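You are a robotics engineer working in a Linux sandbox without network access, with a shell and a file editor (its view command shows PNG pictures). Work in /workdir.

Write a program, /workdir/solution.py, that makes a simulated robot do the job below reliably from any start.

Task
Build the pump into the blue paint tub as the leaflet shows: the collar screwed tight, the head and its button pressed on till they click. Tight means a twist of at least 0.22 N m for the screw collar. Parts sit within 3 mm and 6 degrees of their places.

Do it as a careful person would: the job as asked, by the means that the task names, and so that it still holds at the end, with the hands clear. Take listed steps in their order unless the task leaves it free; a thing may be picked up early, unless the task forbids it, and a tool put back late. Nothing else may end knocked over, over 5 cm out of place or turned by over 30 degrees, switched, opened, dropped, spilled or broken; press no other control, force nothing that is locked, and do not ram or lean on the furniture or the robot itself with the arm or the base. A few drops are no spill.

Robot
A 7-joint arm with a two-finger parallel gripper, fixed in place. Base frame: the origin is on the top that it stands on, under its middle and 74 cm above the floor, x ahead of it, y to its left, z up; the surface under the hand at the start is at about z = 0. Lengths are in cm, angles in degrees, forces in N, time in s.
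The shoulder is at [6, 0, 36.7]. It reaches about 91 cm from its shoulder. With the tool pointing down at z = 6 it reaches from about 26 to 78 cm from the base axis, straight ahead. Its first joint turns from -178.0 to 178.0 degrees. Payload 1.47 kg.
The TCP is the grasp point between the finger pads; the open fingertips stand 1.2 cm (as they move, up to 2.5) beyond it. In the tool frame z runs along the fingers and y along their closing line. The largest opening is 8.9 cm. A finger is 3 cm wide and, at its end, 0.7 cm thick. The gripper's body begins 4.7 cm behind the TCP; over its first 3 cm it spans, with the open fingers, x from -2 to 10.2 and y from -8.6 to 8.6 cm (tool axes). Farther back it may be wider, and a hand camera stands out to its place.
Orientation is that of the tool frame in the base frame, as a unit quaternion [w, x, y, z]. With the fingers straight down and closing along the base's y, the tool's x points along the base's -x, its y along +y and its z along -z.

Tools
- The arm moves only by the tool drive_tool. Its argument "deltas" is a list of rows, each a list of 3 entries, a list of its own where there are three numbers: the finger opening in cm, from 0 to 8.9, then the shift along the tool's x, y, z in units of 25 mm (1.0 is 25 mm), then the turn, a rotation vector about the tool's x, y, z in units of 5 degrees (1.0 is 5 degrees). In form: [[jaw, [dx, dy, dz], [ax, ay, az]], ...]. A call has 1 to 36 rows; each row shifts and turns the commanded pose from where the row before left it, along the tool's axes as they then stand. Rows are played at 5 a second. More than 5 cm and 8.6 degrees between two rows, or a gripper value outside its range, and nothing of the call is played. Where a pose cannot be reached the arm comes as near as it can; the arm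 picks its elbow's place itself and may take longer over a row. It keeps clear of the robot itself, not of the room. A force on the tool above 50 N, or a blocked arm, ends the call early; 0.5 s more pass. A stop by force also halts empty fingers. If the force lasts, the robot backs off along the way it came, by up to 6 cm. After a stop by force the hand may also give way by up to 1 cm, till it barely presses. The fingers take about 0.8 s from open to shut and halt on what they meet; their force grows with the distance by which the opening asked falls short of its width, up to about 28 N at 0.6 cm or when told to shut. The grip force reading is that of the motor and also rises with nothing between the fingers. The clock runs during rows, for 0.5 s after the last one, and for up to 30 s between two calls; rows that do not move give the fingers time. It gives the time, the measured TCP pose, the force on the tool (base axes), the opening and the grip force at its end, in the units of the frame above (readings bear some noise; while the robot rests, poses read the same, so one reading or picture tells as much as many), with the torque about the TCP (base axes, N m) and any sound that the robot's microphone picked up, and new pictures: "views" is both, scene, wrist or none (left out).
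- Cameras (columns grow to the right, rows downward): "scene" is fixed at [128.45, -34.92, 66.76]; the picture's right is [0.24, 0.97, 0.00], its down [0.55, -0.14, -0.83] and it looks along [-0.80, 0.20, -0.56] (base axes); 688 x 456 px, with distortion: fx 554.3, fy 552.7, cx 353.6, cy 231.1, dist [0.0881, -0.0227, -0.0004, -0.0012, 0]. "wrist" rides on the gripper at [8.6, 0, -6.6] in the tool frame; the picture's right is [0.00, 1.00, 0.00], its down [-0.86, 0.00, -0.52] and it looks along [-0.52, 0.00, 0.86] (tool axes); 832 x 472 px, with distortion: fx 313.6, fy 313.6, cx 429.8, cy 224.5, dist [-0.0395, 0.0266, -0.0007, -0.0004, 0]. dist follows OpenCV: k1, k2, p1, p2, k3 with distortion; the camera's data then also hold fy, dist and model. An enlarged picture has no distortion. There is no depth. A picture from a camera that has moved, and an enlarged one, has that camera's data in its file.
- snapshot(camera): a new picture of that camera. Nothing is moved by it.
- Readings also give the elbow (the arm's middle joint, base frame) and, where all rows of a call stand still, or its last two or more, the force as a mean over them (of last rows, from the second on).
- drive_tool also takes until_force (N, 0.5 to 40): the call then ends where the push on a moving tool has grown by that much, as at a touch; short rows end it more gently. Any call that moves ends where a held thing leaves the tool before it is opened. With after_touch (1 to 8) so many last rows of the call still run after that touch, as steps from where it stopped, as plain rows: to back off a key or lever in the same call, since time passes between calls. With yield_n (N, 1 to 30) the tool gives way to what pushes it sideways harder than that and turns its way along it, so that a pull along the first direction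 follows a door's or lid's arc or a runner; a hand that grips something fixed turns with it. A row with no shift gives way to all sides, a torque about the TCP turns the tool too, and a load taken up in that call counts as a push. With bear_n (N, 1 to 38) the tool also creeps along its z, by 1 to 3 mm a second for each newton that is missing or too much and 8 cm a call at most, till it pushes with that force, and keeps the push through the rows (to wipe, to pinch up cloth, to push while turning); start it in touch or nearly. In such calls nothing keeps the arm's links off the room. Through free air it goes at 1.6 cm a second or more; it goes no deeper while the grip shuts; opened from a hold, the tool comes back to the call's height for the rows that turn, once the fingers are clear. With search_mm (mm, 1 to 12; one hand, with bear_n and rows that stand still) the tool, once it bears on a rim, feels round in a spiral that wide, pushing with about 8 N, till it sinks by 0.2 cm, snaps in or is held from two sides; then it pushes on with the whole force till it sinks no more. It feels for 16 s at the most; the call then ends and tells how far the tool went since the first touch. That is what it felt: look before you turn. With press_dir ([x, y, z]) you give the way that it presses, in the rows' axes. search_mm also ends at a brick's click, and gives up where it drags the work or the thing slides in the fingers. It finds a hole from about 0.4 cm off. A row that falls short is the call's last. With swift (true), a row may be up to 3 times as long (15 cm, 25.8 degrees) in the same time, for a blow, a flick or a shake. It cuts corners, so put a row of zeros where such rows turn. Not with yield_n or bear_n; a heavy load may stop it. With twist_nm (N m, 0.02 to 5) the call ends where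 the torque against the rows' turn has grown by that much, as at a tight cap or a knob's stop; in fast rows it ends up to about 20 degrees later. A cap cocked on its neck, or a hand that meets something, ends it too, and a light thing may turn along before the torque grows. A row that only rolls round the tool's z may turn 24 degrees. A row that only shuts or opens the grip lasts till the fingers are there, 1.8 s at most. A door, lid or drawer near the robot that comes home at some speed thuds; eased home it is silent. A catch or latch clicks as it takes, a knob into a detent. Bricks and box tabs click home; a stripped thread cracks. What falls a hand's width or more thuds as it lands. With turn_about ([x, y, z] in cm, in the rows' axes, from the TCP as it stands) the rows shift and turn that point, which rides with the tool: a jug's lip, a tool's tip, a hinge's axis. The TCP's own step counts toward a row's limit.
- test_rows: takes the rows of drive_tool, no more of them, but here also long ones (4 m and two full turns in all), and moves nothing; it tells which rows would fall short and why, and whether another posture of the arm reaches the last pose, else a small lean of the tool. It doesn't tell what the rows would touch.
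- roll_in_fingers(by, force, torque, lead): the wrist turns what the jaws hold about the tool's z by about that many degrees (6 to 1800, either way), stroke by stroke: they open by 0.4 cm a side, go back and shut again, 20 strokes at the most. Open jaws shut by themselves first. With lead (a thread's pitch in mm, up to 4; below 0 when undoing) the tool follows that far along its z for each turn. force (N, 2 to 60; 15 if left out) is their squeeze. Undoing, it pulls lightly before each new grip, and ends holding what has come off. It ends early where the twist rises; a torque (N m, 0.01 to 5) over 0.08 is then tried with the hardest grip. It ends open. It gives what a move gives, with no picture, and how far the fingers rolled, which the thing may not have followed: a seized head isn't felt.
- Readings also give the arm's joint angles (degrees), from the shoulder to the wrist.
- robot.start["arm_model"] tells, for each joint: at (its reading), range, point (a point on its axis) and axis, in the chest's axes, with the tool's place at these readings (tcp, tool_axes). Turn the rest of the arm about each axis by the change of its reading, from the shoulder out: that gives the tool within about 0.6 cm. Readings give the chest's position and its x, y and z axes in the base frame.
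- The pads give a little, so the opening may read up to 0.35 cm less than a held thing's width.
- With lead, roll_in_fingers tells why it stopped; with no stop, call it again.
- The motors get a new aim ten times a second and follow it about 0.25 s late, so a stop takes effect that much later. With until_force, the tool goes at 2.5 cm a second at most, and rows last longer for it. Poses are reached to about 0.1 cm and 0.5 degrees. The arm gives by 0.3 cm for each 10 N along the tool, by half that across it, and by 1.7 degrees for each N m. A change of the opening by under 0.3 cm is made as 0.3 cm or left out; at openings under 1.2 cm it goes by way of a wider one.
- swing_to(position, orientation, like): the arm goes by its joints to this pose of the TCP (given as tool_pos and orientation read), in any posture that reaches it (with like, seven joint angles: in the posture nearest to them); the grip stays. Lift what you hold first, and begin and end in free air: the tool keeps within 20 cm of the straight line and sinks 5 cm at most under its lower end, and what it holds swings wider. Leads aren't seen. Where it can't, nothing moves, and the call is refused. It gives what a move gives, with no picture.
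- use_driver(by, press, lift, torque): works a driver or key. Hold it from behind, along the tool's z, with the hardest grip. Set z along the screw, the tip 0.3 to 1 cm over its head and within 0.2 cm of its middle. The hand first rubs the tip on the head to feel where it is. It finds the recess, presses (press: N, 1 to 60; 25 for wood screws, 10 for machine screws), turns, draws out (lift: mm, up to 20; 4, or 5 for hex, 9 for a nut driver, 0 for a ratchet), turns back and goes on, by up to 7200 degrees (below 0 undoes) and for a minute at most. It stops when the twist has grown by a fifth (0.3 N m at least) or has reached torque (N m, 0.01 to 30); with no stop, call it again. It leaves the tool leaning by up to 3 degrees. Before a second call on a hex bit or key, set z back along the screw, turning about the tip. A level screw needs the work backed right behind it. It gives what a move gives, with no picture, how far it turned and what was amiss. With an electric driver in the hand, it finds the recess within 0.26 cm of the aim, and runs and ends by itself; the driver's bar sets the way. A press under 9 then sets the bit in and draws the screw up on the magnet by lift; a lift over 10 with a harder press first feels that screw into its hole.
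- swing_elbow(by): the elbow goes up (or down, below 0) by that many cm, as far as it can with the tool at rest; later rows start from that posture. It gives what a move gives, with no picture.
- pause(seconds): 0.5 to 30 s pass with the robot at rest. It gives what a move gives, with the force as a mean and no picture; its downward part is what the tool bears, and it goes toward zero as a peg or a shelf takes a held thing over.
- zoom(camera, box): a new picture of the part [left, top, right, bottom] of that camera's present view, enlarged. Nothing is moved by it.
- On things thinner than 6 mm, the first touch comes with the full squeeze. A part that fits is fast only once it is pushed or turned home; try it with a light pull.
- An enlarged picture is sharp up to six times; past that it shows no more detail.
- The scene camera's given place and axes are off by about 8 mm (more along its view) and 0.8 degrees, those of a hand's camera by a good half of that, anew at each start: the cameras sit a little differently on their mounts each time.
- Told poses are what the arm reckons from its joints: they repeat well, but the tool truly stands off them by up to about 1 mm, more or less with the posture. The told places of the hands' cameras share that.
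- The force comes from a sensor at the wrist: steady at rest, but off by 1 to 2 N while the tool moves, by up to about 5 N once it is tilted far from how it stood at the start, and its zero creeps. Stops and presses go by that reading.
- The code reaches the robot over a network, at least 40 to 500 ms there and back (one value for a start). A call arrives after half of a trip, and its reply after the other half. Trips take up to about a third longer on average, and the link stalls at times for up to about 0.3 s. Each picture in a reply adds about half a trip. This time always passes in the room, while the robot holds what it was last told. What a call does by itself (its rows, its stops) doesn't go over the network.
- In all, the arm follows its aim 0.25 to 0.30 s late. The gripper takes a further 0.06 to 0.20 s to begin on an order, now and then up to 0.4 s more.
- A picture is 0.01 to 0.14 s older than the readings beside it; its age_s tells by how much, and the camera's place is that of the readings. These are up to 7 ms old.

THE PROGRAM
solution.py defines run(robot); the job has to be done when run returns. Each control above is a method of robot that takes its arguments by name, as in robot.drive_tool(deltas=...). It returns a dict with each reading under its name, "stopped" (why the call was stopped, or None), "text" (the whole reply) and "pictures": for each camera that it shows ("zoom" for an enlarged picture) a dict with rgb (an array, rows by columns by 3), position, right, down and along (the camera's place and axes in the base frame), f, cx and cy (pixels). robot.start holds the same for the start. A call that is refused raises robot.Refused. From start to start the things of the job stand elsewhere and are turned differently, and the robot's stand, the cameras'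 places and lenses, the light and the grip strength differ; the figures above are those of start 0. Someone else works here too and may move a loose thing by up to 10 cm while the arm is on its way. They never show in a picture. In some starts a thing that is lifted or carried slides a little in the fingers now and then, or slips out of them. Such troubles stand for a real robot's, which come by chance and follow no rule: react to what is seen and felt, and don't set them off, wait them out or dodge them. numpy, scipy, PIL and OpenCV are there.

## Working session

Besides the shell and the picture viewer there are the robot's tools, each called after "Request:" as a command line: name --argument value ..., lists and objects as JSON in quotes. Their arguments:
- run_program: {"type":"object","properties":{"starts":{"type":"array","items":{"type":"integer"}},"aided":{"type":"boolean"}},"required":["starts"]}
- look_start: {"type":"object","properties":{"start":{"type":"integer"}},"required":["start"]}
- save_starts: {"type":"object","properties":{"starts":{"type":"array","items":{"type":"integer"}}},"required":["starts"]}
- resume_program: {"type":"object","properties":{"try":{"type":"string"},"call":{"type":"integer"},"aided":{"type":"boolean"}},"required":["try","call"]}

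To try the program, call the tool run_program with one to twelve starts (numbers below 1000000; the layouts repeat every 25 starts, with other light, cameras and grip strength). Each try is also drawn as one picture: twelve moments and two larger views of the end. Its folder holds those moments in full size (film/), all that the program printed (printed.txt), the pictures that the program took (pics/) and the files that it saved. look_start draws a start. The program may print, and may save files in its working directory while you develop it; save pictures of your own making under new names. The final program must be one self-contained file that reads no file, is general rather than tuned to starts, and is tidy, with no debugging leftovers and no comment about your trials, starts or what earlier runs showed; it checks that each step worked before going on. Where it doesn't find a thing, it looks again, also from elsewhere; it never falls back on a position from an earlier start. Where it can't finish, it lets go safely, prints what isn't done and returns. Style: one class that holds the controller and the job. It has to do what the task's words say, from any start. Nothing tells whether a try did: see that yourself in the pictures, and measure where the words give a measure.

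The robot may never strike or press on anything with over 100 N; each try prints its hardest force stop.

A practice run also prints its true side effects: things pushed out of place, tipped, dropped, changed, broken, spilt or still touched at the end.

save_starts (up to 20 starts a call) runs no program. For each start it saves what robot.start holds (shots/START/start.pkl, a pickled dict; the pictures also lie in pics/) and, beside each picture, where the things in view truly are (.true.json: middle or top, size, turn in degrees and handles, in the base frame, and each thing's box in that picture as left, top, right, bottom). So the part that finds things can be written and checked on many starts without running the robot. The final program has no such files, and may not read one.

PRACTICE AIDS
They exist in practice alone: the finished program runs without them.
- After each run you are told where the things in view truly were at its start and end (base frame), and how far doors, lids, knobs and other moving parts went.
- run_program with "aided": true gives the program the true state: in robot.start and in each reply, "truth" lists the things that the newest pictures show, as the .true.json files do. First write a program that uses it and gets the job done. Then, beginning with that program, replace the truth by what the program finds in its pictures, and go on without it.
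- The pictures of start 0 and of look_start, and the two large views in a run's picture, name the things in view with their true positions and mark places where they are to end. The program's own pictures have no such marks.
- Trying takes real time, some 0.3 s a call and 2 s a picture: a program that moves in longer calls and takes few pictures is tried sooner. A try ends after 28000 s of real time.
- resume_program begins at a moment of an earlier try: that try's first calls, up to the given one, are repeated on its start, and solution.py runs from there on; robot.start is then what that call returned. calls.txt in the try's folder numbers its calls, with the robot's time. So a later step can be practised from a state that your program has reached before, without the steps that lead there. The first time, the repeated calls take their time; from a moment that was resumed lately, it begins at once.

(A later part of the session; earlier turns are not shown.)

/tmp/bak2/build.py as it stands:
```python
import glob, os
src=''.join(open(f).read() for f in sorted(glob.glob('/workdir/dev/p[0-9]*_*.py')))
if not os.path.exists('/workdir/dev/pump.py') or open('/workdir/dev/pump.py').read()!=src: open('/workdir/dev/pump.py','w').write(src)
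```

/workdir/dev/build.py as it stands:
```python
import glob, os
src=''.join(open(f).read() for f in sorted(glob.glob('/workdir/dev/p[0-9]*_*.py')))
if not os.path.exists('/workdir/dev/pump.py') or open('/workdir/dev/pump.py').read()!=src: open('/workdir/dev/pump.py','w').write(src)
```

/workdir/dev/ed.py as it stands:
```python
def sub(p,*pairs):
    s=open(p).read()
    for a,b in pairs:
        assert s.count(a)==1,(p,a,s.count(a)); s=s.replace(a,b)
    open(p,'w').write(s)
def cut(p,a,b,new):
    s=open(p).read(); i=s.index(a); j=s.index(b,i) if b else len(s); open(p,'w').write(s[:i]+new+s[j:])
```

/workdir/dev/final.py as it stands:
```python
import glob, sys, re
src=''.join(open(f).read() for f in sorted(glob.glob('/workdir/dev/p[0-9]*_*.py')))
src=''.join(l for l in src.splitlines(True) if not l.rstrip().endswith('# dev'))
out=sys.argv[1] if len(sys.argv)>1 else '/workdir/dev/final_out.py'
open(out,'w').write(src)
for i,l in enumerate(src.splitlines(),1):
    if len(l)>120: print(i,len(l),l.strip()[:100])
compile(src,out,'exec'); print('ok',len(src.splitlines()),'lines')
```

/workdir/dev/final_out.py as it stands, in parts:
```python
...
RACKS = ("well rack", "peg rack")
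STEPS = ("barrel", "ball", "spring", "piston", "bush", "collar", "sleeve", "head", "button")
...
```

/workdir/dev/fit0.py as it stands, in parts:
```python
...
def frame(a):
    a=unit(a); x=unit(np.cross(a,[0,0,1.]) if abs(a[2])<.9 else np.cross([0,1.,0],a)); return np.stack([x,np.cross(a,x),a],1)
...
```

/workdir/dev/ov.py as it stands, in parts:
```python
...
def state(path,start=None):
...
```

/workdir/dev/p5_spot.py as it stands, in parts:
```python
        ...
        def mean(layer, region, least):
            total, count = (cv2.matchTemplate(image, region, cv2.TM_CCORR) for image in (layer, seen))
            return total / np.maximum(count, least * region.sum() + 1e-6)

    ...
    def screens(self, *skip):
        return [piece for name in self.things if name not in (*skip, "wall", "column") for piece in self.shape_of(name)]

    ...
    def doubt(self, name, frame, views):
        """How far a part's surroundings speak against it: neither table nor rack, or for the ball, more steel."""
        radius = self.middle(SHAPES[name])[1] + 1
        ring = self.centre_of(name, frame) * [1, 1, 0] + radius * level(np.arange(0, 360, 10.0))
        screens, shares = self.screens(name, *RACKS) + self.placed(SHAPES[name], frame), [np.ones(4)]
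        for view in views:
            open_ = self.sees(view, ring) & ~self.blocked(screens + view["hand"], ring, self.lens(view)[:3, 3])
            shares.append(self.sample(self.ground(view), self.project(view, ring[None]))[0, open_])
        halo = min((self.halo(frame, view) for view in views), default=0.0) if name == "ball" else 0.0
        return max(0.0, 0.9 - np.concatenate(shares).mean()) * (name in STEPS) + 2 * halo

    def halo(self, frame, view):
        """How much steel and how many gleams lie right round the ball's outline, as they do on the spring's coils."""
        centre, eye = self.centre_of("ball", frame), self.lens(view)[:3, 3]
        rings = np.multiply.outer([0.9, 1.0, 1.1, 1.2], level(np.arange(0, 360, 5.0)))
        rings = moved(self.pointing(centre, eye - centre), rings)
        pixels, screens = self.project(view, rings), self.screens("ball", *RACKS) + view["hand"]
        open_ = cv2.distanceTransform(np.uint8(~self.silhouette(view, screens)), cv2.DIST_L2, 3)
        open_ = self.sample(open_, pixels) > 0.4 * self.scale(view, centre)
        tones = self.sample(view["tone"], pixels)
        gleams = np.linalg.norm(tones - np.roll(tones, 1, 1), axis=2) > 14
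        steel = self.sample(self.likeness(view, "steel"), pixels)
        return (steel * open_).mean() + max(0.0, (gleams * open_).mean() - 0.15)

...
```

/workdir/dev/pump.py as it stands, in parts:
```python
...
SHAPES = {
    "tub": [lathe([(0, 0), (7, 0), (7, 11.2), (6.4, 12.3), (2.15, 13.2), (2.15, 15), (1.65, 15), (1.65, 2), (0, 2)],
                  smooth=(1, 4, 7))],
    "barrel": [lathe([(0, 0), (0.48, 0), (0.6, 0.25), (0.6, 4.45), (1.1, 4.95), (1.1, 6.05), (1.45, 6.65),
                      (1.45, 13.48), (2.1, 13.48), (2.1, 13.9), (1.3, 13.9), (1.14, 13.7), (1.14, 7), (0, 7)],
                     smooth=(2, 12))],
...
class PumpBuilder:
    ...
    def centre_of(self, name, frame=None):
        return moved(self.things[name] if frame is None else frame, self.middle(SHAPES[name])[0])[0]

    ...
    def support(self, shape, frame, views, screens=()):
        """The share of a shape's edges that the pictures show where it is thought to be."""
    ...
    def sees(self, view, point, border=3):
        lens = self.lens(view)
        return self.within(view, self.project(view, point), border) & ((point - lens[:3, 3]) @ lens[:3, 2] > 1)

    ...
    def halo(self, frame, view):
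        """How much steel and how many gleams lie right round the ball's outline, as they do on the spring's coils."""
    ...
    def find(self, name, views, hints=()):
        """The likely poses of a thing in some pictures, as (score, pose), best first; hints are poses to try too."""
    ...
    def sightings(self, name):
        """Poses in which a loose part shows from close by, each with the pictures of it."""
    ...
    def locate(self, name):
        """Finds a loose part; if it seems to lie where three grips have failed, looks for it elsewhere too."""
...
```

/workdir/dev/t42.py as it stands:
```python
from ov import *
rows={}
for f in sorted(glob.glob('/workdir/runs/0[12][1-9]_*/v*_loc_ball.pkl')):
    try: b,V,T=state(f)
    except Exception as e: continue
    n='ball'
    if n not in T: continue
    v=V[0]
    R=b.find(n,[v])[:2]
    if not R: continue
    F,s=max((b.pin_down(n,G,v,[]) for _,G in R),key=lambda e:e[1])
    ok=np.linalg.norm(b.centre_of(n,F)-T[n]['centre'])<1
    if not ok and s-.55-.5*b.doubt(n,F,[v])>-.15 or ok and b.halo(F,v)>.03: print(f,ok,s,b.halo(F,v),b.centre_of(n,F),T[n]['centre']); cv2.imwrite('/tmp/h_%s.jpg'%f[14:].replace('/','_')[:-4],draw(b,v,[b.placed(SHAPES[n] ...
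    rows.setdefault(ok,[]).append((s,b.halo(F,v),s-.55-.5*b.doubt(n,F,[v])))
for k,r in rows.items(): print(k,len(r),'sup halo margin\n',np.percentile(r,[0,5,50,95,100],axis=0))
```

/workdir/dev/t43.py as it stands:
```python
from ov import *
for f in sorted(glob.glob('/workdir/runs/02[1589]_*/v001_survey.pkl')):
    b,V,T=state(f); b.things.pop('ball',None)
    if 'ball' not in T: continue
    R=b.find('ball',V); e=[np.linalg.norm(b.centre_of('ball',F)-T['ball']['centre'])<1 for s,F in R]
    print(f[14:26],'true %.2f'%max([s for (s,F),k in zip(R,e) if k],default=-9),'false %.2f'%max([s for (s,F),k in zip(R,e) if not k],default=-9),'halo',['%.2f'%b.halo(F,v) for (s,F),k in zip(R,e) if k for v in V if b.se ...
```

View /workdir/viz/a.png

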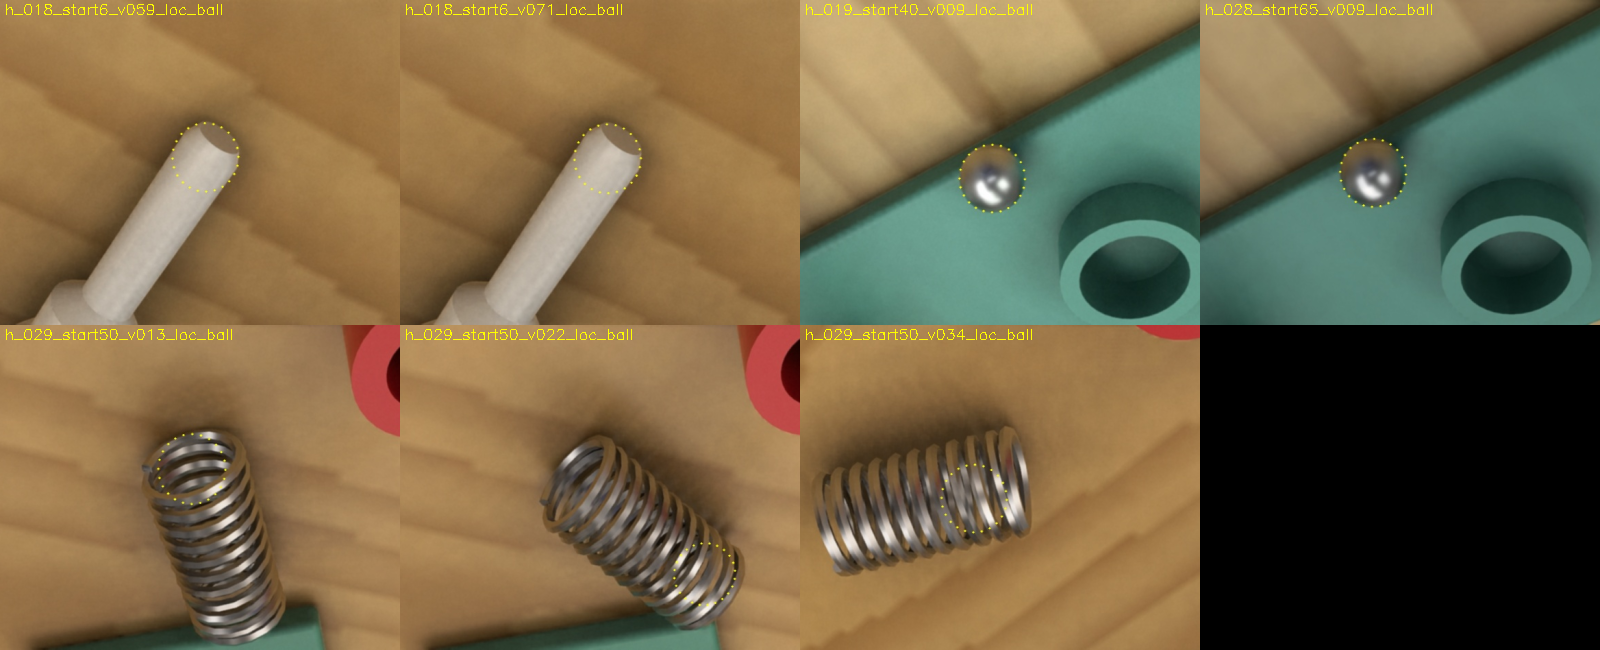

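```bash
cd /workdir/dev && python - <<'E'
from ed import *
sub('p5_spot.py',('self.screens("ball", *RACKS) + view["hand"]','self.screens("ball", "spring", *RACKS) + view["hand"]'))
E
rm -f /tmp/h_*; (OMP_NUM_THREADS=1 timeout 560 python t42.py > /tmp/a.txt 2>&1 &  OMP_NUM_THREADS=1 timeout 560 python t43.py > /tmp/b.txt 2>&1; wait); cat /tmp/a.txt; cut -c1-35 /tmp/b.txt | paste - - -; python final.py; grep -hE "locate|!!|NOT SEATED|REGRASP" ../runs/029_start{51,87}/log.txt | cut -c1-160; for s in 68 77 83; do tail -2 ../runs/029_start$s/log.txt | cut -c1-200; done
```

```text
/workdir/runs/018_start6/v059_loc_ball.pkl False 0.6267930567264557 0.19940144 [ 3.97 43.88  0.63] [53.8, 15.8, 1.5]
/workdir/runs/018_start6/v071_loc_ball.pkl False 0.6300532072782516 0.2006523 [ 3.96 43.91  0.66] [53.8, 15.8, 1.5]
/workdir/runs/019_start40/v009_loc_ball.pkl True 0.8571428571428571 0.1 [41.    2.79  1.5 ] [40.9, 2.7, 1.5]
/workdir/runs/028_start65/v009_loc_ball.pkl True 0.8384767025709152 0.08958333333333335 [40.91  2.69  1.49] [40.9, 2.7, 1.5]
True 58 sup halo margin
 [[0.68 0.   0.13]
 [0.75 0.   0.2 ]
 [0.83 0.   0.27]
 [0.86 0.01 0.31]
 [0.86 0.1  0.31]]
False 42 sup halo margin
 [[ 0.11  0.01 -1.42]
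 [ 0.11  0.02 -1.4 ]
 [ 0.43  0.47 -0.7 ]
 [ 0.66  0.88 -0.15]
 [ 0.68  0.93 -0.13]]
021_start29/ true 0.77 false -0.60 	021_start31/ true 0.86 false 0.47 h	021_start33/ true 0.80 false 0.43 h
021_start36/ true 0.85 false 0.52 h	021_start37/ true 1.03 false 0.49 h	021_start39/ true 0.74 false -0.64 
025_start54/ true 0.79 false -0.20 	025_start56/ true 0.97 false 0.70 h	025_start58/ true 0.99 false 0.43 h
025_start61/ true 1.01 false 0.10 h	025_start62/ true 0.99 false -0.53 	025_start64/ true 0.73 false 0.33 h
028_start30/ true 0.90 false -1.41 	028_start35/ true 1.08 false -0.81 	028_start52/ true 0.82 false 0.47 h
028_start53/ true 0.83 false 0.08 h	028_start57/ true 0.87 false -0.56 	028_start59/ true 0.82 false 0.29 h
028_start63/ true 0.87 false -0.17 	028_start65/ true 0.85 false 0.46 h	029_start50/ true 0.89 false 1.07 h
029_start51/ true 0.99 false 0.06 h	029_start55/ true 1.00 false 0.52 h	029_start60/ true 0.87 false 0.84 h
029_start66/ true 0.97 false 0.06 h	029_start67/ true 0.88 false 0.60 h	029_start68/ true 0.92 false 0.36 h
029_start69/ true 1.07 false -0.40 	029_start76/ true 1.01 false -0.03 	029_start77/ true 0.73 false 0.44 h
029_start83/ true 0.96 false 0.50 h	029_start87/ true 0.84 false 0.49 h	
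ok 1795 lines
[36|68|143|v3] locate barrel 1.27 ['0.89@84', '0.89@84', '0.89@84'] [35.33 46.1   0.72] err [ 0.04 -0.01 -0.11] lean 84/85
[83|126|235|v9] locate ball 0.90 ['0.82@0', '0.82@0'] [19.52 25.2   0.01] err [ 0.12 -0.1  -0.04] lean 0/0
[130|183|1547|v15] locate spring 0.93 ['0.76@0', '0.50@92', '0.43@88'] [83.66 28.62 -0.02] err [-0.04  0.02 -0.02] lean 0/0
[176|248|1634|v21] locate piston 1.38 ['0.76@0', '0.44@93', '0.32@94'] [34.28 15.34 -0.  ] err [-0.02 -0.16 -0.05] lean 0/0
[222|313|1723|v27] locate bush 1.30 ['0.95@0', '0.33@54', '0.28@47'] [51.76 41.84 -0.07] err [-0.04 -0.06 -0.07] lean 0/0
[265|374|1809|v33] locate collar 1.44 ['0.88@0', '0.59@180', '0.26@92'] [16.78 48.32 -0.06] err [ 0.08 -0.18 -0.06] lean 0/0
[374|608|2192|v40] locate sleeve 1.12 ['0.96@0', '0.39@90', '0.37@90'] [74.2   9.3  -0.07] err [ 0.   -0.   -0.07] lean 0/0
[387|630|2213|v43] !! setback: the sleeve slipped in the fingers or out of them
[396|642|2228|v45] locate sleeve 1.12 ['0.96@89', '0.96@91', '0.15@0'] [81.42 11.18  1.1 ] err [-0.01  0.06 -0.09] lean 89/90
[451|718|2320|v51] locate head 1.34 ['0.87@3', '0.34@3', '0.23@87'] [71.1  33.41  3.8 ] err [ 0.03 -0.08 -0.17] lean 3/3 yaw -0.2
[514|812|2570|v58] locate button 1.41 ['0.86@0', '0.43@52', '0.38@180'] [18.07 31.64  0.02] err [ 0.07 -0.16 -0.03] lean 0/0
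[594|920|2803|v65] !! DONE
[44|81|227|v3] locate barrel 1.25 ['0.89@85', '0.88@85', '0.32@88'] [38.71 -2.27  0.93] err [-0.02  0.11  0.06] lean 85/85
[81|137|1528|v9] locate ball 0.76 ['0.81@0'] [26.85  4.61 -0.1 ] err [-0.15  0.11 -0.15] lean 0/0
[134|217|1628|v15] locate spring 0.99 ['0.70@0', '0.64@88', '0.59@98'] [ 40.41 -34.23  -0.  ] err [-0.09  0.07 -0.  ] lean 0/0
[138|229|1641|v18] !! setback: the spring is no longer where it was
[146|247|1668|v19] locate spring 1.11 ['0.73@0', '0.63@91', '0.60@96'] [ 33.28 -30.04   0.02] err [-0.02  0.16  0.02] lean 0/0
[189|309|1757|v25] locate piston 1.37 ['0.94@0', '0.47@95', '0.36@94'] [46.06  0.65  0.01] err [-0.04  0.15 -0.04] lean 0/0
[233|370|1843|v31] locate bush 1.39 ['0.89@0', '0.59@50', '0.43@46'] [ 78.87 -27.92   0.1 ] err [-0.03  0.08  0.1 ] lean 0/0
[279|436|1932|v38] locate collar 1.44 ['0.91@0', '0.62@180', '0.25@91'] [ 45.25 -16.3    0.05] err [0.05 0.1  0.05] lean 0/0
[385|667|2340|v45] locate sleeve 1.22 ['0.96@0', '0.34@90', '0.35@88'] [ 82.33 -21.28   0.06] err [-0.07  0.12  0.06] lean 0/0
[449|760|2490|v52] locate head 1.31 ['0.87@2', '0.87@2', '0.28@3'] [ 70.97 -13.55   4.02] err [0.02 0.06 0.08] lean 2/3 yaw 0.7
[512|853|2744|v59] locate button 1.36 ['0.83@0', '0.41@180', '0.28@86'] [24.25 -4.72  0.02] err [-0.05  0.18 -0.03] lean 0/0
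[628|1010|3073|v67] !! DONE
[38|52|216|v2] == barrel
   stack ['scene'] [-0.01  0.  ] 0.79 err [ 0.02 -0.03 -0.05] 
[51|100|237|v6] == barrel
   stack ['scene'] [-0.  0.] 0.81 err [-0.11 -0.1   0.  ] 
   REFUSED swing_to it found no way there; nothing moved [-29.  12.  -2. 148.  46.  41.  28.] [ -4. -11.  -0. 150.  33. -25. -11.] [ 56. -13.  40.]
   stack ['wrist', 'scene'] [-0.01  0.01] 0.81 err [-0.07  0.09  0.03] 
```

```bash
cd /workdir/dev && cat > t41.py <<'E'
from ov import *
b,V,T=state('/workdir/runs/029_start50/v001_survey.pkl')
for n in('ball',): b.things.pop(n)
n='ball'
for s,F in b.find(n,V)[:4]: print(n,'%.2f'%s,b.centre_of(n,F), [('%.2f %.2f %d'%(b.support(SHAPES[n],F,[v],b.screens(n)),b.halo(F,v),b.sees(v,F[:3,3]))) for v in V])
E
OMP_NUM_THREADS=1 python t41.py
```

```text
ball 1.07 [34.39  2.91  0.65] ['0.00 0.00 0', '0.00 0.00 0', '0.75 0.62 1', '0.00 0.00 0']
ball 0.89 [ 76.7  -27.41   0.65] ['0.64 0.00 1', '0.00 0.00 0', '0.00 0.00 0', '0.00 0.00 0']
ball 0.19 [ 90.18 -61.74   0.65] ['0.00 0.00 0', '0.00 0.00 0', '0.00 0.00 0', '0.34 0.66 1']
ball -0.83 [44.85 27.55  0.65] ['0.00 0.00 0', '0.00 0.00 0', '0.29 0.39 1', '0.00 0.00 0']
```

```bash
cd /workdir/dev && python - <<'E'
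from ed import *
sub('p5_spot.py',('''        halo = min((self.halo(frame, view) for view in views), default=0.0) if name == "ball" else 0.0
        return max(0.0, 0.9 - np.concatenate(shares).mean()) * (name in STEPS) + 2 * halo
''','''        halos = [self.halo(frame, view) for view in views if name == "ball" and self.sees(view, frame[:3, 3])]
        return max(0.0, 0.9 - np.concatenate(shares).mean()) * (name in STEPS) + 2 * min(halos, default=0.0)
'''))
E
OMP_NUM_THREADS=1 python t41.py; OMP_NUM_THREADS=1 timeout 560 python t43.py | cut -c1-35 | paste - - -; python final.py
```

```text
ball 0.89 [ 76.7  -27.41   0.65] ['0.64 0.00 1', '0.00 0.00 0', '0.00 0.00 0', '0.00 0.00 0']
ball -0.41 [34.39  2.91  0.65] ['0.00 0.00 0', '0.00 0.00 0', '0.75 0.62 1', '0.00 0.00 0']
ball -0.83 [44.85 27.55  0.65] ['0.00 0.00 0', '0.00 0.00 0', '0.29 0.39 1', '0.00 0.00 0']
ball -1.05 [46.73 25.64  0.65] ['0.00 0.00 0', '0.00 0.00 0', '0.29 0.46 1', '0.00 0.00 0']
021_start29/ true 0.77 false -0.60 	021_start31/ true 0.86 false 0.39 h	021_start33/ true 0.80 false -0.75 
021_start36/ true 0.85 false 0.52 h	021_start37/ true 1.03 false 0.49 h	021_start39/ true 0.74 false -0.64 
025_start54/ true 0.79 false -0.20 	025_start56/ true 0.94 false 0.51 h	025_start58/ true 0.99 false 0.43 h
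025_start61/ true 1.01 false 0.23 h	025_start62/ true 0.99 false -0.67 	025_start64/ true 0.73 false 0.33 h
028_start30/ true 0.90 false -1.41 	028_start35/ true 1.08 false 0.33 h	028_start52/ true 0.82 false 0.47 h
028_start53/ true 0.83 false 0.08 h	028_start57/ true 0.87 false -0.56 	028_start59/ true 0.82 false 0.01 h
028_start63/ true 0.87 false -0.17 	028_start65/ true 0.85 false 0.46 h	029_start50/ true 0.89 false -0.41 
029_start51/ true 0.99 false 0.06 h	029_start55/ true 1.00 false 0.52 h	029_start60/ true 0.87 false 0.84 h
029_start66/ true 0.97 false 0.06 h	029_start67/ true 0.88 false 0.54 h	029_start68/ true 0.92 false -0.38 
029_start69/ true 1.07 false -0.04 	029_start76/ true 1.01 false -0.53 	029_start77/ true 0.73 false 0.44 h
029_start83/ true 0.96 false -1.15 	029_start87/ true 0.84 false 0.49 h	
ok 1795 lines
```

Request:
run_program --starts '[50,75,100,68,77,83,79,81,85,89,90,86]' --aided true

```text
start 50: the program ran to its end; ended at 993 s after 565 calls; force stops 0; side effects: none; picture: runs/030_start50/film.png
truly, at the start (base frame, cm): blue paint tub middle [40.7, -32.8, 7.5], turned -64.0 degrees; pump barrel middle [60.8, -30.5, 1.9], turned 139.0 degrees; valve ball middle [76.6, -27.6, 0.7], turned -174.0 degrees; pump spring middle [34.4, 1.8, 1.0], turned 162.0 degrees; pump piston middle [39.6, -50.4, 4.3], turned -101.0 degrees; guide bush middle [48.2, -11.6, 1.0], turned -126.0 degrees; lock sleeve middle [39.3, 4.3, 1.3], turned -55.0 degrees; screw collar middle [58.2, -23.1, 1.5], turned -138.0 degrees; pump head middle [22.8, -18.1, 5.6], turned -107.0 degrees; blue button middle [58.9, -52.4, 0.9], turned -86.0 degrees; peg rack middle [28.2, -11.4, 2.7], turned 163.0 degrees
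truly, at the end (base frame, cm): blue paint tub middle [40.7, -32.7, 7.5], turned -64.0 degrees; lock sleeve middle [40.6, -32.7, 17.9], turned -54.0 degrees; screw collar middle [40.7, -32.7, 15.1], turned 65.0 degrees; pump head middle [37.7, -34.1, 21.3], turned -64.0 degrees; blue button middle [40.6, -32.8, 23.4], turned -86.0 degrees; leaflet middle [15.8, -37.1, 13.3], turned 137.0 degrees; peg rack middle [28.2, -11.4, 2.7], turned 163.0 degrees; well rack middle [53.7, -41.0, 2.4], turned 135.0 degrees
[137|272|1716|v18] setback: the spring is no longer where it was
[564|993|2832|v64] DONE

start 75: the program ran to its end; ended at 1174 s after 605 calls; force stops 0; side effects: none; picture: runs/030_start75/film.png
truly, at the start (base frame, cm): blue paint tub middle [40.7, -32.8, 7.5], turned -64.0 degrees; pump barrel middle [60.8, -30.5, 1.9], turned 139.0 degrees; valve ball middle [76.6, -27.6, 0.7], turned -174.0 degrees; pump spring middle [34.3, 1.8, 1.0], turned 162.0 degrees; pump piston middle [39.6, -50.4, 4.3], turned -101.0 degrees; guide bush middle [48.3, -11.6, 1.0], turned -126.0 degrees; lock sleeve middle [39.3, 4.3, 1.3], turned -55.0 degrees; screw collar middle [58.2, -23.1, 1.5], turned -138.0 degrees; pump head middle [22.8, -18.1, 5.6], turned -107.0 degrees; blue button middle [58.9, -52.4, 0.9], turned -86.0 degrees; leaflet middle [15.8, -37.1, 13.3], turned 137.0 degrees; peg rack middle [28.2, -11.4, 2.7], turned 163.0 degrees
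truly, at the end (base frame, cm): blue paint tub middle [40.7, -32.7, 7.5], turned -64.0 degrees; lock sleeve middle [40.6, -32.7, 17.9], turned -54.0 degrees; screw collar middle [40.7, -32.7, 15.1], turned 65.0 degrees; pump head middle [37.7, -34.2, 21.3], turned -64.0 degrees; blue button middle [40.5, -32.8, 23.4], turned -56.0 degrees; leaflet middle [15.8, -37.1, 13.3], turned 137.0 degrees; peg rack middle [28.1, -11.5, 2.7], turned 163.0 degrees; well rack middle [53.8, -41.0, 2.4], turned 135.0 degrees
[600|1173|3046|v61] DONE

start 100: the program ran to its end; ended at 1098 s after 579 calls; force stops 0; side effects: none; picture: runs/030_start100/film.png
truly, at the start (base frame, cm): blue paint tub middle [40.7, -32.8, 7.5], turned -64.0 degrees; pump barrel middle [60.8, -30.5, 1.9], turned 139.0 degrees; valve ball middle [76.6, -27.6, 0.7], turned -174.0 degrees; pump spring middle [34.3, 1.8, 1.0], turned 162.0 degrees; pump piston middle [39.6, -50.4, 4.3], turned -101.0 degrees; guide bush middle [48.3, -11.6, 1.0], turned -126.0 degrees; lock sleeve middle [39.3, 4.3, 1.3], turned -55.0 degrees; screw collar middle [58.2, -23.1, 1.5], turned -138.0 degrees; pump head middle [22.8, -18.1, 5.6], turned -107.0 degrees; blue button middle [58.9, -52.4, 0.9], turned -86.0 degrees; peg rack middle [28.2, -11.4, 2.7], turned 163.0 degrees
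truly, at the end (base frame, cm): blue paint tub middle [40.7, -32.8, 7.5], turned -70.0 degrees; lock sleeve middle [40.6, -32.8, 17.9], turned -75.0 degrees; screw collar middle [40.7, -32.8, 15.1], turned 45.0 degrees; pump head middle [37.6, -33.9, 21.3], turned -70.0 degrees; blue button middle [40.6, -32.8, 23.4], turned -54.0 degrees; leaflet middle [15.8, -37.1, 13.3], turned 137.0 degrees; peg rack middle [28.3, -11.4, 2.7], turned 163.0 degrees; well rack middle [53.8, -41.0, 2.4], turned 135.0 degrees
[489|950|2690|v56] setback: the button is not between the fingers as it should be
[577|1098|2930|v64] DONE

start 68: the simulator could not run this start; take another

start 77: the program ran to its end; ended at 1081 s after 600 calls; force stops 0; side effects: none; picture: runs/030_start77/film.png
truly, at the start (base frame, cm): blue paint tub middle [44.3, 24.0, 7.5], turned 4.0 degrees; pump barrel middle [48.5, 41.0, 1.5], turned 93.0 degrees; valve ball middle [31.3, 19.2, 0.7], turned 38.0 degrees; pump spring middle [51.4, 37.5, 2.0], turned 47.0 degrees; pump piston middle [37.2, 36.6, 4.3], turned -3.0 degrees; guide bush middle [63.0, 28.1, 1.8], turned -33.0 degrees; lock sleeve middle [56.6, 14.5, 1.3], turned 171.0 degrees; screw collar middle [18.9, 11.2, 1.5], turned -15.0 degrees; pump head middle [71.1, 33.5, 5.6], turned 76.0 degrees; blue button middle [13.4, 45.8, 0.9], turned 41.0 degrees; well rack middle [23.0, 31.0, 2.4], turned 0.0 degrees; leaflet middle [44.1, 55.7, 13.3], turned 1.0 degrees
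truly, at the end (base frame, cm): blue paint tub middle [44.2, 24.0, 7.5], turned 0.0 degrees; lock sleeve middle [44.1, 23.9, 17.9], turned 111.0 degrees; screw collar middle [44.2, 24.0, 15.1], turned -89.0 degrees; pump head middle [44.2, 20.8, 21.3], turned 0.0 degrees; blue button middle [44.2, 23.9, 23.4], turned -79.0 degrees; well rack middle [23.0, 31.0, 2.4], turned 0.0 degrees
[600|1080|2991|v63] DONE

start 83: the program ran to its end; ended at 1096 s after 562 calls; force stops 0; side effects: none; picture: runs/030_start83/film.png
truly, at the start (base frame, cm): blue paint tub middle [57.1, -16.8, 7.5], turned 38.0 degrees; pump barrel middle [37.3, -5.3, 2.3], turned -10.0 degrees; valve ball middle [27.6, 3.1, 0.7], turned -41.0 degrees; pump spring middle [70.3, -25.2, 2.8], turned 26.0 degrees; pump piston middle [35.0, 16.6, 4.3], turned 88.0 degrees; guide bush middle [73.2, -36.5, 1.0], turned -25.0 degrees; lock sleeve middle [61.1, -5.1, 1.3], turned 73.0 degrees; screw collar middle [40.9, -14.7, 1.5], turned -37.0 degrees; pump head middle [76.2, -23.2, 5.6], turned 47.0 degrees; blue button middle [54.2, -0.6, 0.9], turned 57.0 degrees; well rack middle [41.7, 2.1, 2.4], turned -45.0 degrees
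truly, at the end (base frame, cm): blue paint tub middle [57.1, -16.8, 7.5], turned 31.0 degrees; lock sleeve middle [57.1, -16.7, 17.9], turned -91.0 degrees; screw collar middle [57.1, -16.8, 15.1], turned 115.0 degrees; pump head middle [58.8, -19.3, 21.3], turned 32.0 degrees; blue button middle [57.1, -16.7, 23.4], turned -18.0 degrees; leaflet middle [75.5, 4.7, 13.3], turned -43.0 degrees; peg rack middle [68.4, -26.8, 2.7], turned -43.0 degrees; well rack middle [41.7, 2.1, 2.4], turned -45.0 degrees
[561|1095|2937|v62] DONE

start 79: the simulator could not run this start; take another

start 81: the simulator could not run this start; take another

start 85: the program ran to its end; ended at 986 s after 565 calls; force stops 0; side effects: none; picture: runs/030_start85/film.png
truly, at the start (base frame, cm): blue paint tub middle [54.3, -12.0, 7.5], turned -45.0 degrees; pump barrel middle [26.8, -9.9, 1.8], turned 142.0 degrees; valve ball middle [29.3, 5.8, 0.7], turned -9.0 degrees; pump spring middle [76.1, -17.6, 2.0], turned -104.0 degrees; pump piston middle [40.0, -17.4, 4.3], turned -93.0 degrees; guide bush middle [71.1, -29.8, 1.0], turned 74.0 degrees; lock sleeve middle [50.7, -36.0, 1.3], turned -136.0 degrees; screw collar middle [40.9, -6.9, 1.5], turned -45.0 degrees; pump head middle [69.6, -21.7, 5.6], turned 47.0 degrees; blue button middle [17.9, -9.1, 0.9], turned -76.0 degrees; well rack middle [34.6, 2.1, 2.4], turned -45.0 degrees; leaflet middle [60.5, 9.2, 13.3], turned -45.0 degrees
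truly, at the end (base frame, cm): blue paint tub middle [54.2, -12.0, 7.5], turned -51.0 degrees; lock sleeve middle [54.2, -11.9, 17.9], turned 133.0 degrees; screw collar middle [54.2, -12.0, 15.1], turned 3.0 degrees; pump head middle [51.8, -13.9, 21.3], turned -51.0 degrees; blue button middle [54.2, -11.9, 23.4], turned 13.0 degrees; leaflet middle [60.5, 9.2, 13.3], turned -45.0 degrees; well rack middle [34.6, 2.1, 2.4], turned -45.0 degrees; peg rack middle [61.8, -25.3, 2.7], turned -43.0 degrees
[564|986|2840|v60] DONE

start 89: the program did not end by itself; ended at 101 s after 53 calls; force stops 0; side effects: none; picture: runs/030_start89/film.png
truly, at the start (base frame, cm): blue paint tub middle [37.8, 16.4, 7.5], turned 61.0 degrees; pump barrel middle [55.0, 25.1, 1.5], turned -149.0 degrees; valve ball middle [30.3, 30.3, 0.7], turned 177.0 degrees; pump spring middle [73.3, 17.6, 2.0], turned 169.0 degrees; pump piston middle [50.4, 11.4, 4.3], turned 90.0 degrees; guide bush middle [44.7, 32.9, 1.0], turned 26.0 degrees; lock sleeve middle [43.3, 2.7, 1.3], turned -13.0 degrees; screw collar middle [13.1, 31.8, 1.5], turned -58.0 degrees; pump head middle [69.6, 26.7, 5.6], turned 85.0 degrees; blue button middle [38.8, 30.6, 0.9], turned 18.0 degrees
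truly, at the end (base frame, cm): blue paint tub middle [37.8, 16.4, 7.5], turned 61.0 degrees; pump barrel middle [55.0, 25.1, 1.5], turned -149.0 degrees; valve ball middle [30.3, 30.3, 0.7], turned 177.0 degrees; pump spring middle [73.3, 17.6, 2.0], turned 169.0 degrees; pump piston middle [50.4, 11.4, 4.3], turned 90.0 degrees; guide bush middle [44.7, 32.9, 1.0], turned 26.0 degrees; lock sleeve middle [43.3, 2.7, 1.3], turned -13.0 degrees; screw collar middle [13.1, 31.8, 1.5], turned -58.0 degrees; pump head middle [69.6, 26.7, 5.6], turned 85.0 degrees; blue button middle [38.8, 30.6, 0.9], turned 18.0 degrees; peg rack middle [65.8, 19.0, 2.7], turned -5.0 degrees; leaflet middle [43.0, 47.7, 13.3], turned 0.0 degrees; well rack middle [23.0, 21.0, 2.4], turned 0.0 degrees

start 90: the program ran to its end; ended at 1107 s after 611 calls; force stops 0; side effects: none; picture: runs/030_start90/film.png
truly, at the start (base frame, cm): blue paint tub middle [50.3, -15.6, 7.5], turned -52.0 degrees; pump barrel middle [34.6, -7.0, 1.7], turned -134.0 degrees; valve ball middle [40.9, 2.7, 1.5], turned -168.0 degrees; pump spring middle [41.2, -5.0, 2.0], turned 54.0 degrees; pump piston middle [26.3, 9.0, 4.3], turned -161.0 degrees; guide bush middle [62.0, -10.3, 1.0], turned -165.0 degrees; lock sleeve middle [67.4, -33.6, 1.3], turned -45.0 degrees; screw collar middle [50.2, 4.1, 1.5], turned 31.0 degrees; pump head middle [74.4, -20.8, 5.6], turned 48.0 degrees; blue button middle [34.3, 13.4, 0.9], turned -43.0 degrees
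truly, at the end (base frame, cm): blue paint tub middle [50.3, -15.5, 7.5], turned -60.0 degrees; lock sleeve middle [50.3, -15.5, 17.9], turned -101.0 degrees; screw collar middle [50.3, -15.5, 15.1], turned 105.0 degrees; pump head middle [47.6, -17.0, 21.3], turned -60.0 degrees; blue button middle [50.3, -15.4, 23.4], turned -164.0 degrees; well rack middle [37.6, 4.3, 2.4], turned -48.0 degrees; peg rack middle [66.7, -24.6, 2.7], turned -42.0 degrees
[222|401|1950|v26] setback: the piston stuck on its way down
[611|1107|3009|v66] DONE

start 86: the simulator could not run this start; take another
```

```bash
cd /workdir; free -m; nproc; for s in 68 79 81 86 89; do echo == $s; tail -3 runs/030_start$s/log.txt | cut -c1-200; tail -2 runs/030_start$s/calls.txt 2>/dev/null | cut -c1-200; cat runs/030_start$s/printed.txt 2>/dev/null| tail -5; done; for s in 50 75 100 77 83 85 90; do grep -oE '^\[[0-9|v]+\] [a-z=]+ [a-z]+' runs/030_start$s/log.txt | head -12 | tr '\n' ' '; echo; done; dmesg 2>/dev/null | tail -20; cat /sys/fs/cgroup/memory.max /sys/fs/cgroup/memory.events 2>/dev/null
```

```text
               total        used        free      shared  buff/cache   available
Mem:            3984         368        2924          13         933        3616
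Swap:              0           0           0
2
== 68
[80|139|1231|v7] seated barrel 0.88/1.00 [ 0.07 -0.04  1.54] err [ 0.05 -0.07 -0.01] lean 0/0
[80|139|1231|v8] == ball
   stack ['scene'] [-0. -0.] 0.79 err [ 0.01 -0.03 -0.02] 
== 79
   stack ['scene'] [-0.01  0.01] 0.77 err [-0.    0.14  0.03] 
   REFUSED swing_to it found no way there; nothing moved [ 55.  12.   3. 132.  -7.  40. -28.] [ 73.  12.   0. 122. -74.  92. 144.] [41. 32. 37.]
   stack ['wrist', 'scene'] [-0.01  0.01] 0.73 err [-0.01  0.14  0.03] 
== 81
   stack ['scene'] [0.02 0.01] 0.74 err [-0.09 -0.07  0.02] 
[88|169|1266|v9] locate ball 0.85 ['0.85@0', '0.85@0'] [38.61  2.7   0.37] err [-0.09 -0.3   0.32] lean 0/0
   plan ball direct  lean 0 [0.  0.  2.5] 0.3s
== 86
[79|126|1215|v8] seated barrel 0.96/0.86 [ 0.1  -0.05  1.55] err [ 0.13 -0.08 -0.  ] lean 0/0
[79|126|1215|v9] == ball
   stack ['scene'] [-0.15  0.01] 0.69 err [-0.   -0.03  0.01] 
== 89
   stack ['scene'] [-0.  0.] 0.79 err [-0.11  0.02  0.02] 
[49|93|260|v3] locate barrel 1.32 ['0.91@85'] [58.46 19.19  0.96] err [-0.1   0.03  0.07] lean 85/85
   plan barrel direct  lean 70 [ 0.    1.09 10.41] 0.6s
52 101.0 s pause
53 101.1 s zoom
[32|40|146|v2] == barrel [39|71|180|v3] locate barrel [43|80|189|v5] pick barrel [64|104|243|v6] held barrel [81|126|1191|v7] seated barrel [81|126|1191|v8] == ball [88|141|1219|v9] locate ball [92|149|1233|v11] pick ball [111|233|1672|v12] held ball [126|250|1690|v13] bore ball [126|250|1690|v14] == spring [133|261|1706|v15] locate spring 
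[39|62|152|v2] == barrel [48|99|202|v3] locate barrel [52|108|212|v5] pick barrel [70|133|244|v6] held barrel [85|153|1203|v7] seated barrel [85|153|1204|v8] == ball [92|183|1221|v9] locate ball [96|192|1229|v11] pick ball [112|216|1272|v12] held ball [127|298|1717|v13] bore ball [127|298|1717|v14] == spring [134|311|1733|v15] locate spring 
[28|39|114|v2] == barrel [35|65|162|v3] locate barrel [39|74|175|v5] pick barrel [59|101|205|v6] held barrel [76|122|233|v7] seated barrel [76|122|233|v8] == ball [83|134|1185|v9] locate ball [87|141|1194|v11] pick ball [106|170|1230|v12] held ball [121|253|1683|v13] bore ball [121|253|1683|v14] == spring [128|264|1695|v15] locate spring 
[34|46|175|v2] == barrel [41|80|202|v3] locate barrel [46|91|214|v5] pick barrel [65|127|1190|v6] locate barrel [69|134|1204|v8] pick barrel [85|219|1667|v9] held barrel [99|238|1691|v10] seated barrel [99|238|1691|v11] == ball [106|250|1704|v12] locate ball [111|260|1712|v14] pick ball [128|288|1747|v15] held ball [143|313|1780|v16] bore ball 
[34|46|172|v2] == barrel [42|80|201|v3] locate barrel [46|87|208|v5] pick barrel [63|121|1164|v6] held barrel [76|177|1188|v7] seated barrel [76|177|1188|v8] == ball [84|194|1211|v9] locate ball [88|200|1224|v11] pick ball [103|282|1676|v12] held ball [118|302|1696|v13] bore ball [118|302|1696|v14] == spring [125|312|1712|v15] locate spring 
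[34|42|188|v2] == barrel [42|84|222|v3] locate barrel [46|91|1168|v5] pick barrel [66|122|1214|v6] held barrel [81|202|1680|v7] seated barrel [81|202|1680|v8] == ball [88|213|1692|v9] locate ball [92|219|1698|v11] pick ball [111|243|1720|v12] held ball [126|265|1748|v13] bore ball [126|265|1748|v14] == spring [133|279|1773|v15] locate spring 
[35|48|138|v2] == barrel [42|82|185|v3] locate barrel [47|91|195|v5] pick barrel [66|117|229|v6] held barrel [81|134|254|v7] seated barrel [81|134|254|v8] == ball [89|145|1205|v9] locate ball [93|150|1214|v11] pick ball [112|178|1254|v12] held ball [126|228|1713|v13] bore ball [126|228|1713|v14] == spring [133|239|1730|v15] locate spring 
```

View /workdir/viz/a.png

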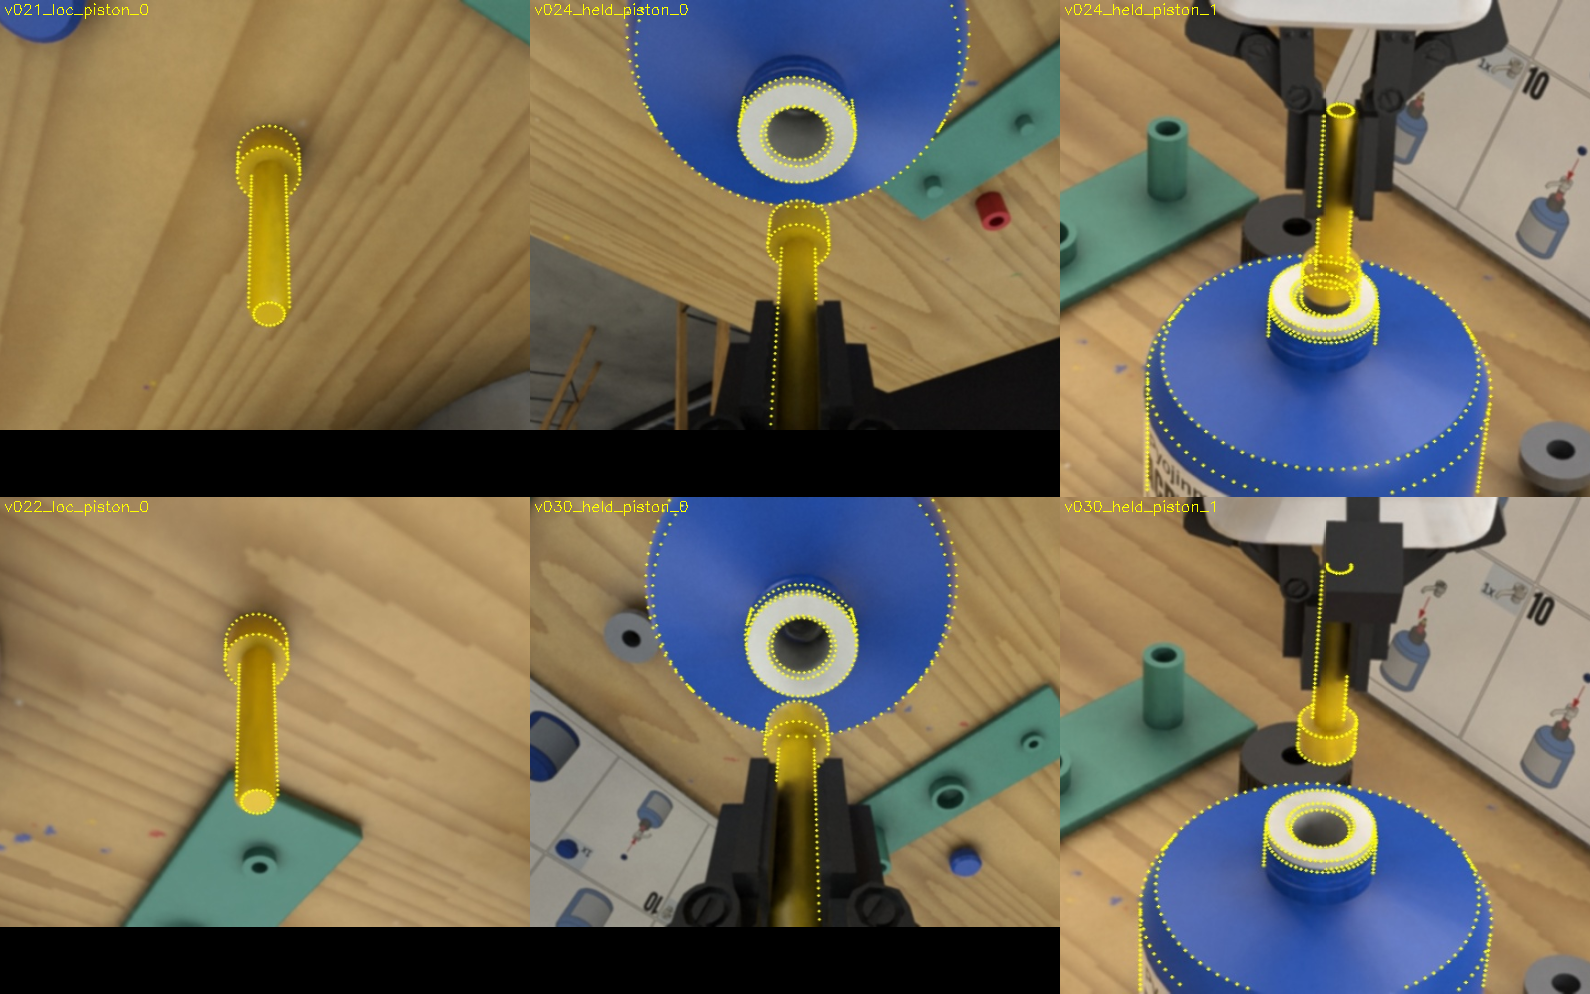

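```bash
cd /workdir; cat solution.py; ls dev | head -100; wc -l dev/p[0-9]*_*.py; ls runs | tail -20; free -m
```

```text
import sys; sys.path.insert(0,'/workdir/dev'); from log import run
__pycache__
aid.py
bak1
bak2
bak3
bak4
build.py
cfg.json
d1.py
d2.py
drop.py
e1.py
e2.py
e3.py
e4.py
ed.py
final.py
final_out.py
final_v1.py
final_v2.py
final_v3.py
fit0.py
flt.py
gv.py
hd.py
kin0.py
lib.py
log.py
mont.py
mounts.pkl
ov.py
p0_head.py
p1_geo.py
p2_shapes.py
p3_class.py
p4_arm.py
p5_see.py
p5_spot.py
p6_plan.py
p7_look.py
p8_job.py
pr1.py
pr2.py
pump.py
rdrop.py
survey0.py
sv.py
t1.py
t10.py
t11.py
t12.py
t13.py
t14.py
t15.py
t16.py
t17.py
t18.py
t19.py
t2.py
t20.py
t21.py
t22.py
t23.py
t24.py
t25.py
t26.py
t27.py
t28.py
t29.py
t3.py
t30.py
t31.py
t32.py
t33.py
t34.py
t35.py
t36.py
t37.py
t38.py
t39.py
t4.py
t40.py
t41.py
t42.py
t43.py
t44.py
t5.py
t6.py
t7.py
t8.py
t9.py
    14 dev/p0_head.py
    64 dev/p1_geo.py
   121 dev/p2_shapes.py
    28 dev/p3_class.py
   218 dev/p4_arm.py
   272 dev/p5_see.py
   222 dev/p5_spot.py
   180 dev/p6_plan.py
   315 dev/p7_look.py
   377 dev/p8_job.py
  1811 total
029_start66
029_start67
029_start68
029_start69
029_start76
029_start77
029_start83
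029_start87
030_start100
030_start50
030_start68
030_start75
030_start77
030_start79
030_start81
030_start83
030_start85
030_start86
030_start89
030_start90
               total        used        free      shared  buff/cache   available
Mem:            3984         355        3056          13         815        3628
Swap:              0           0           0
```

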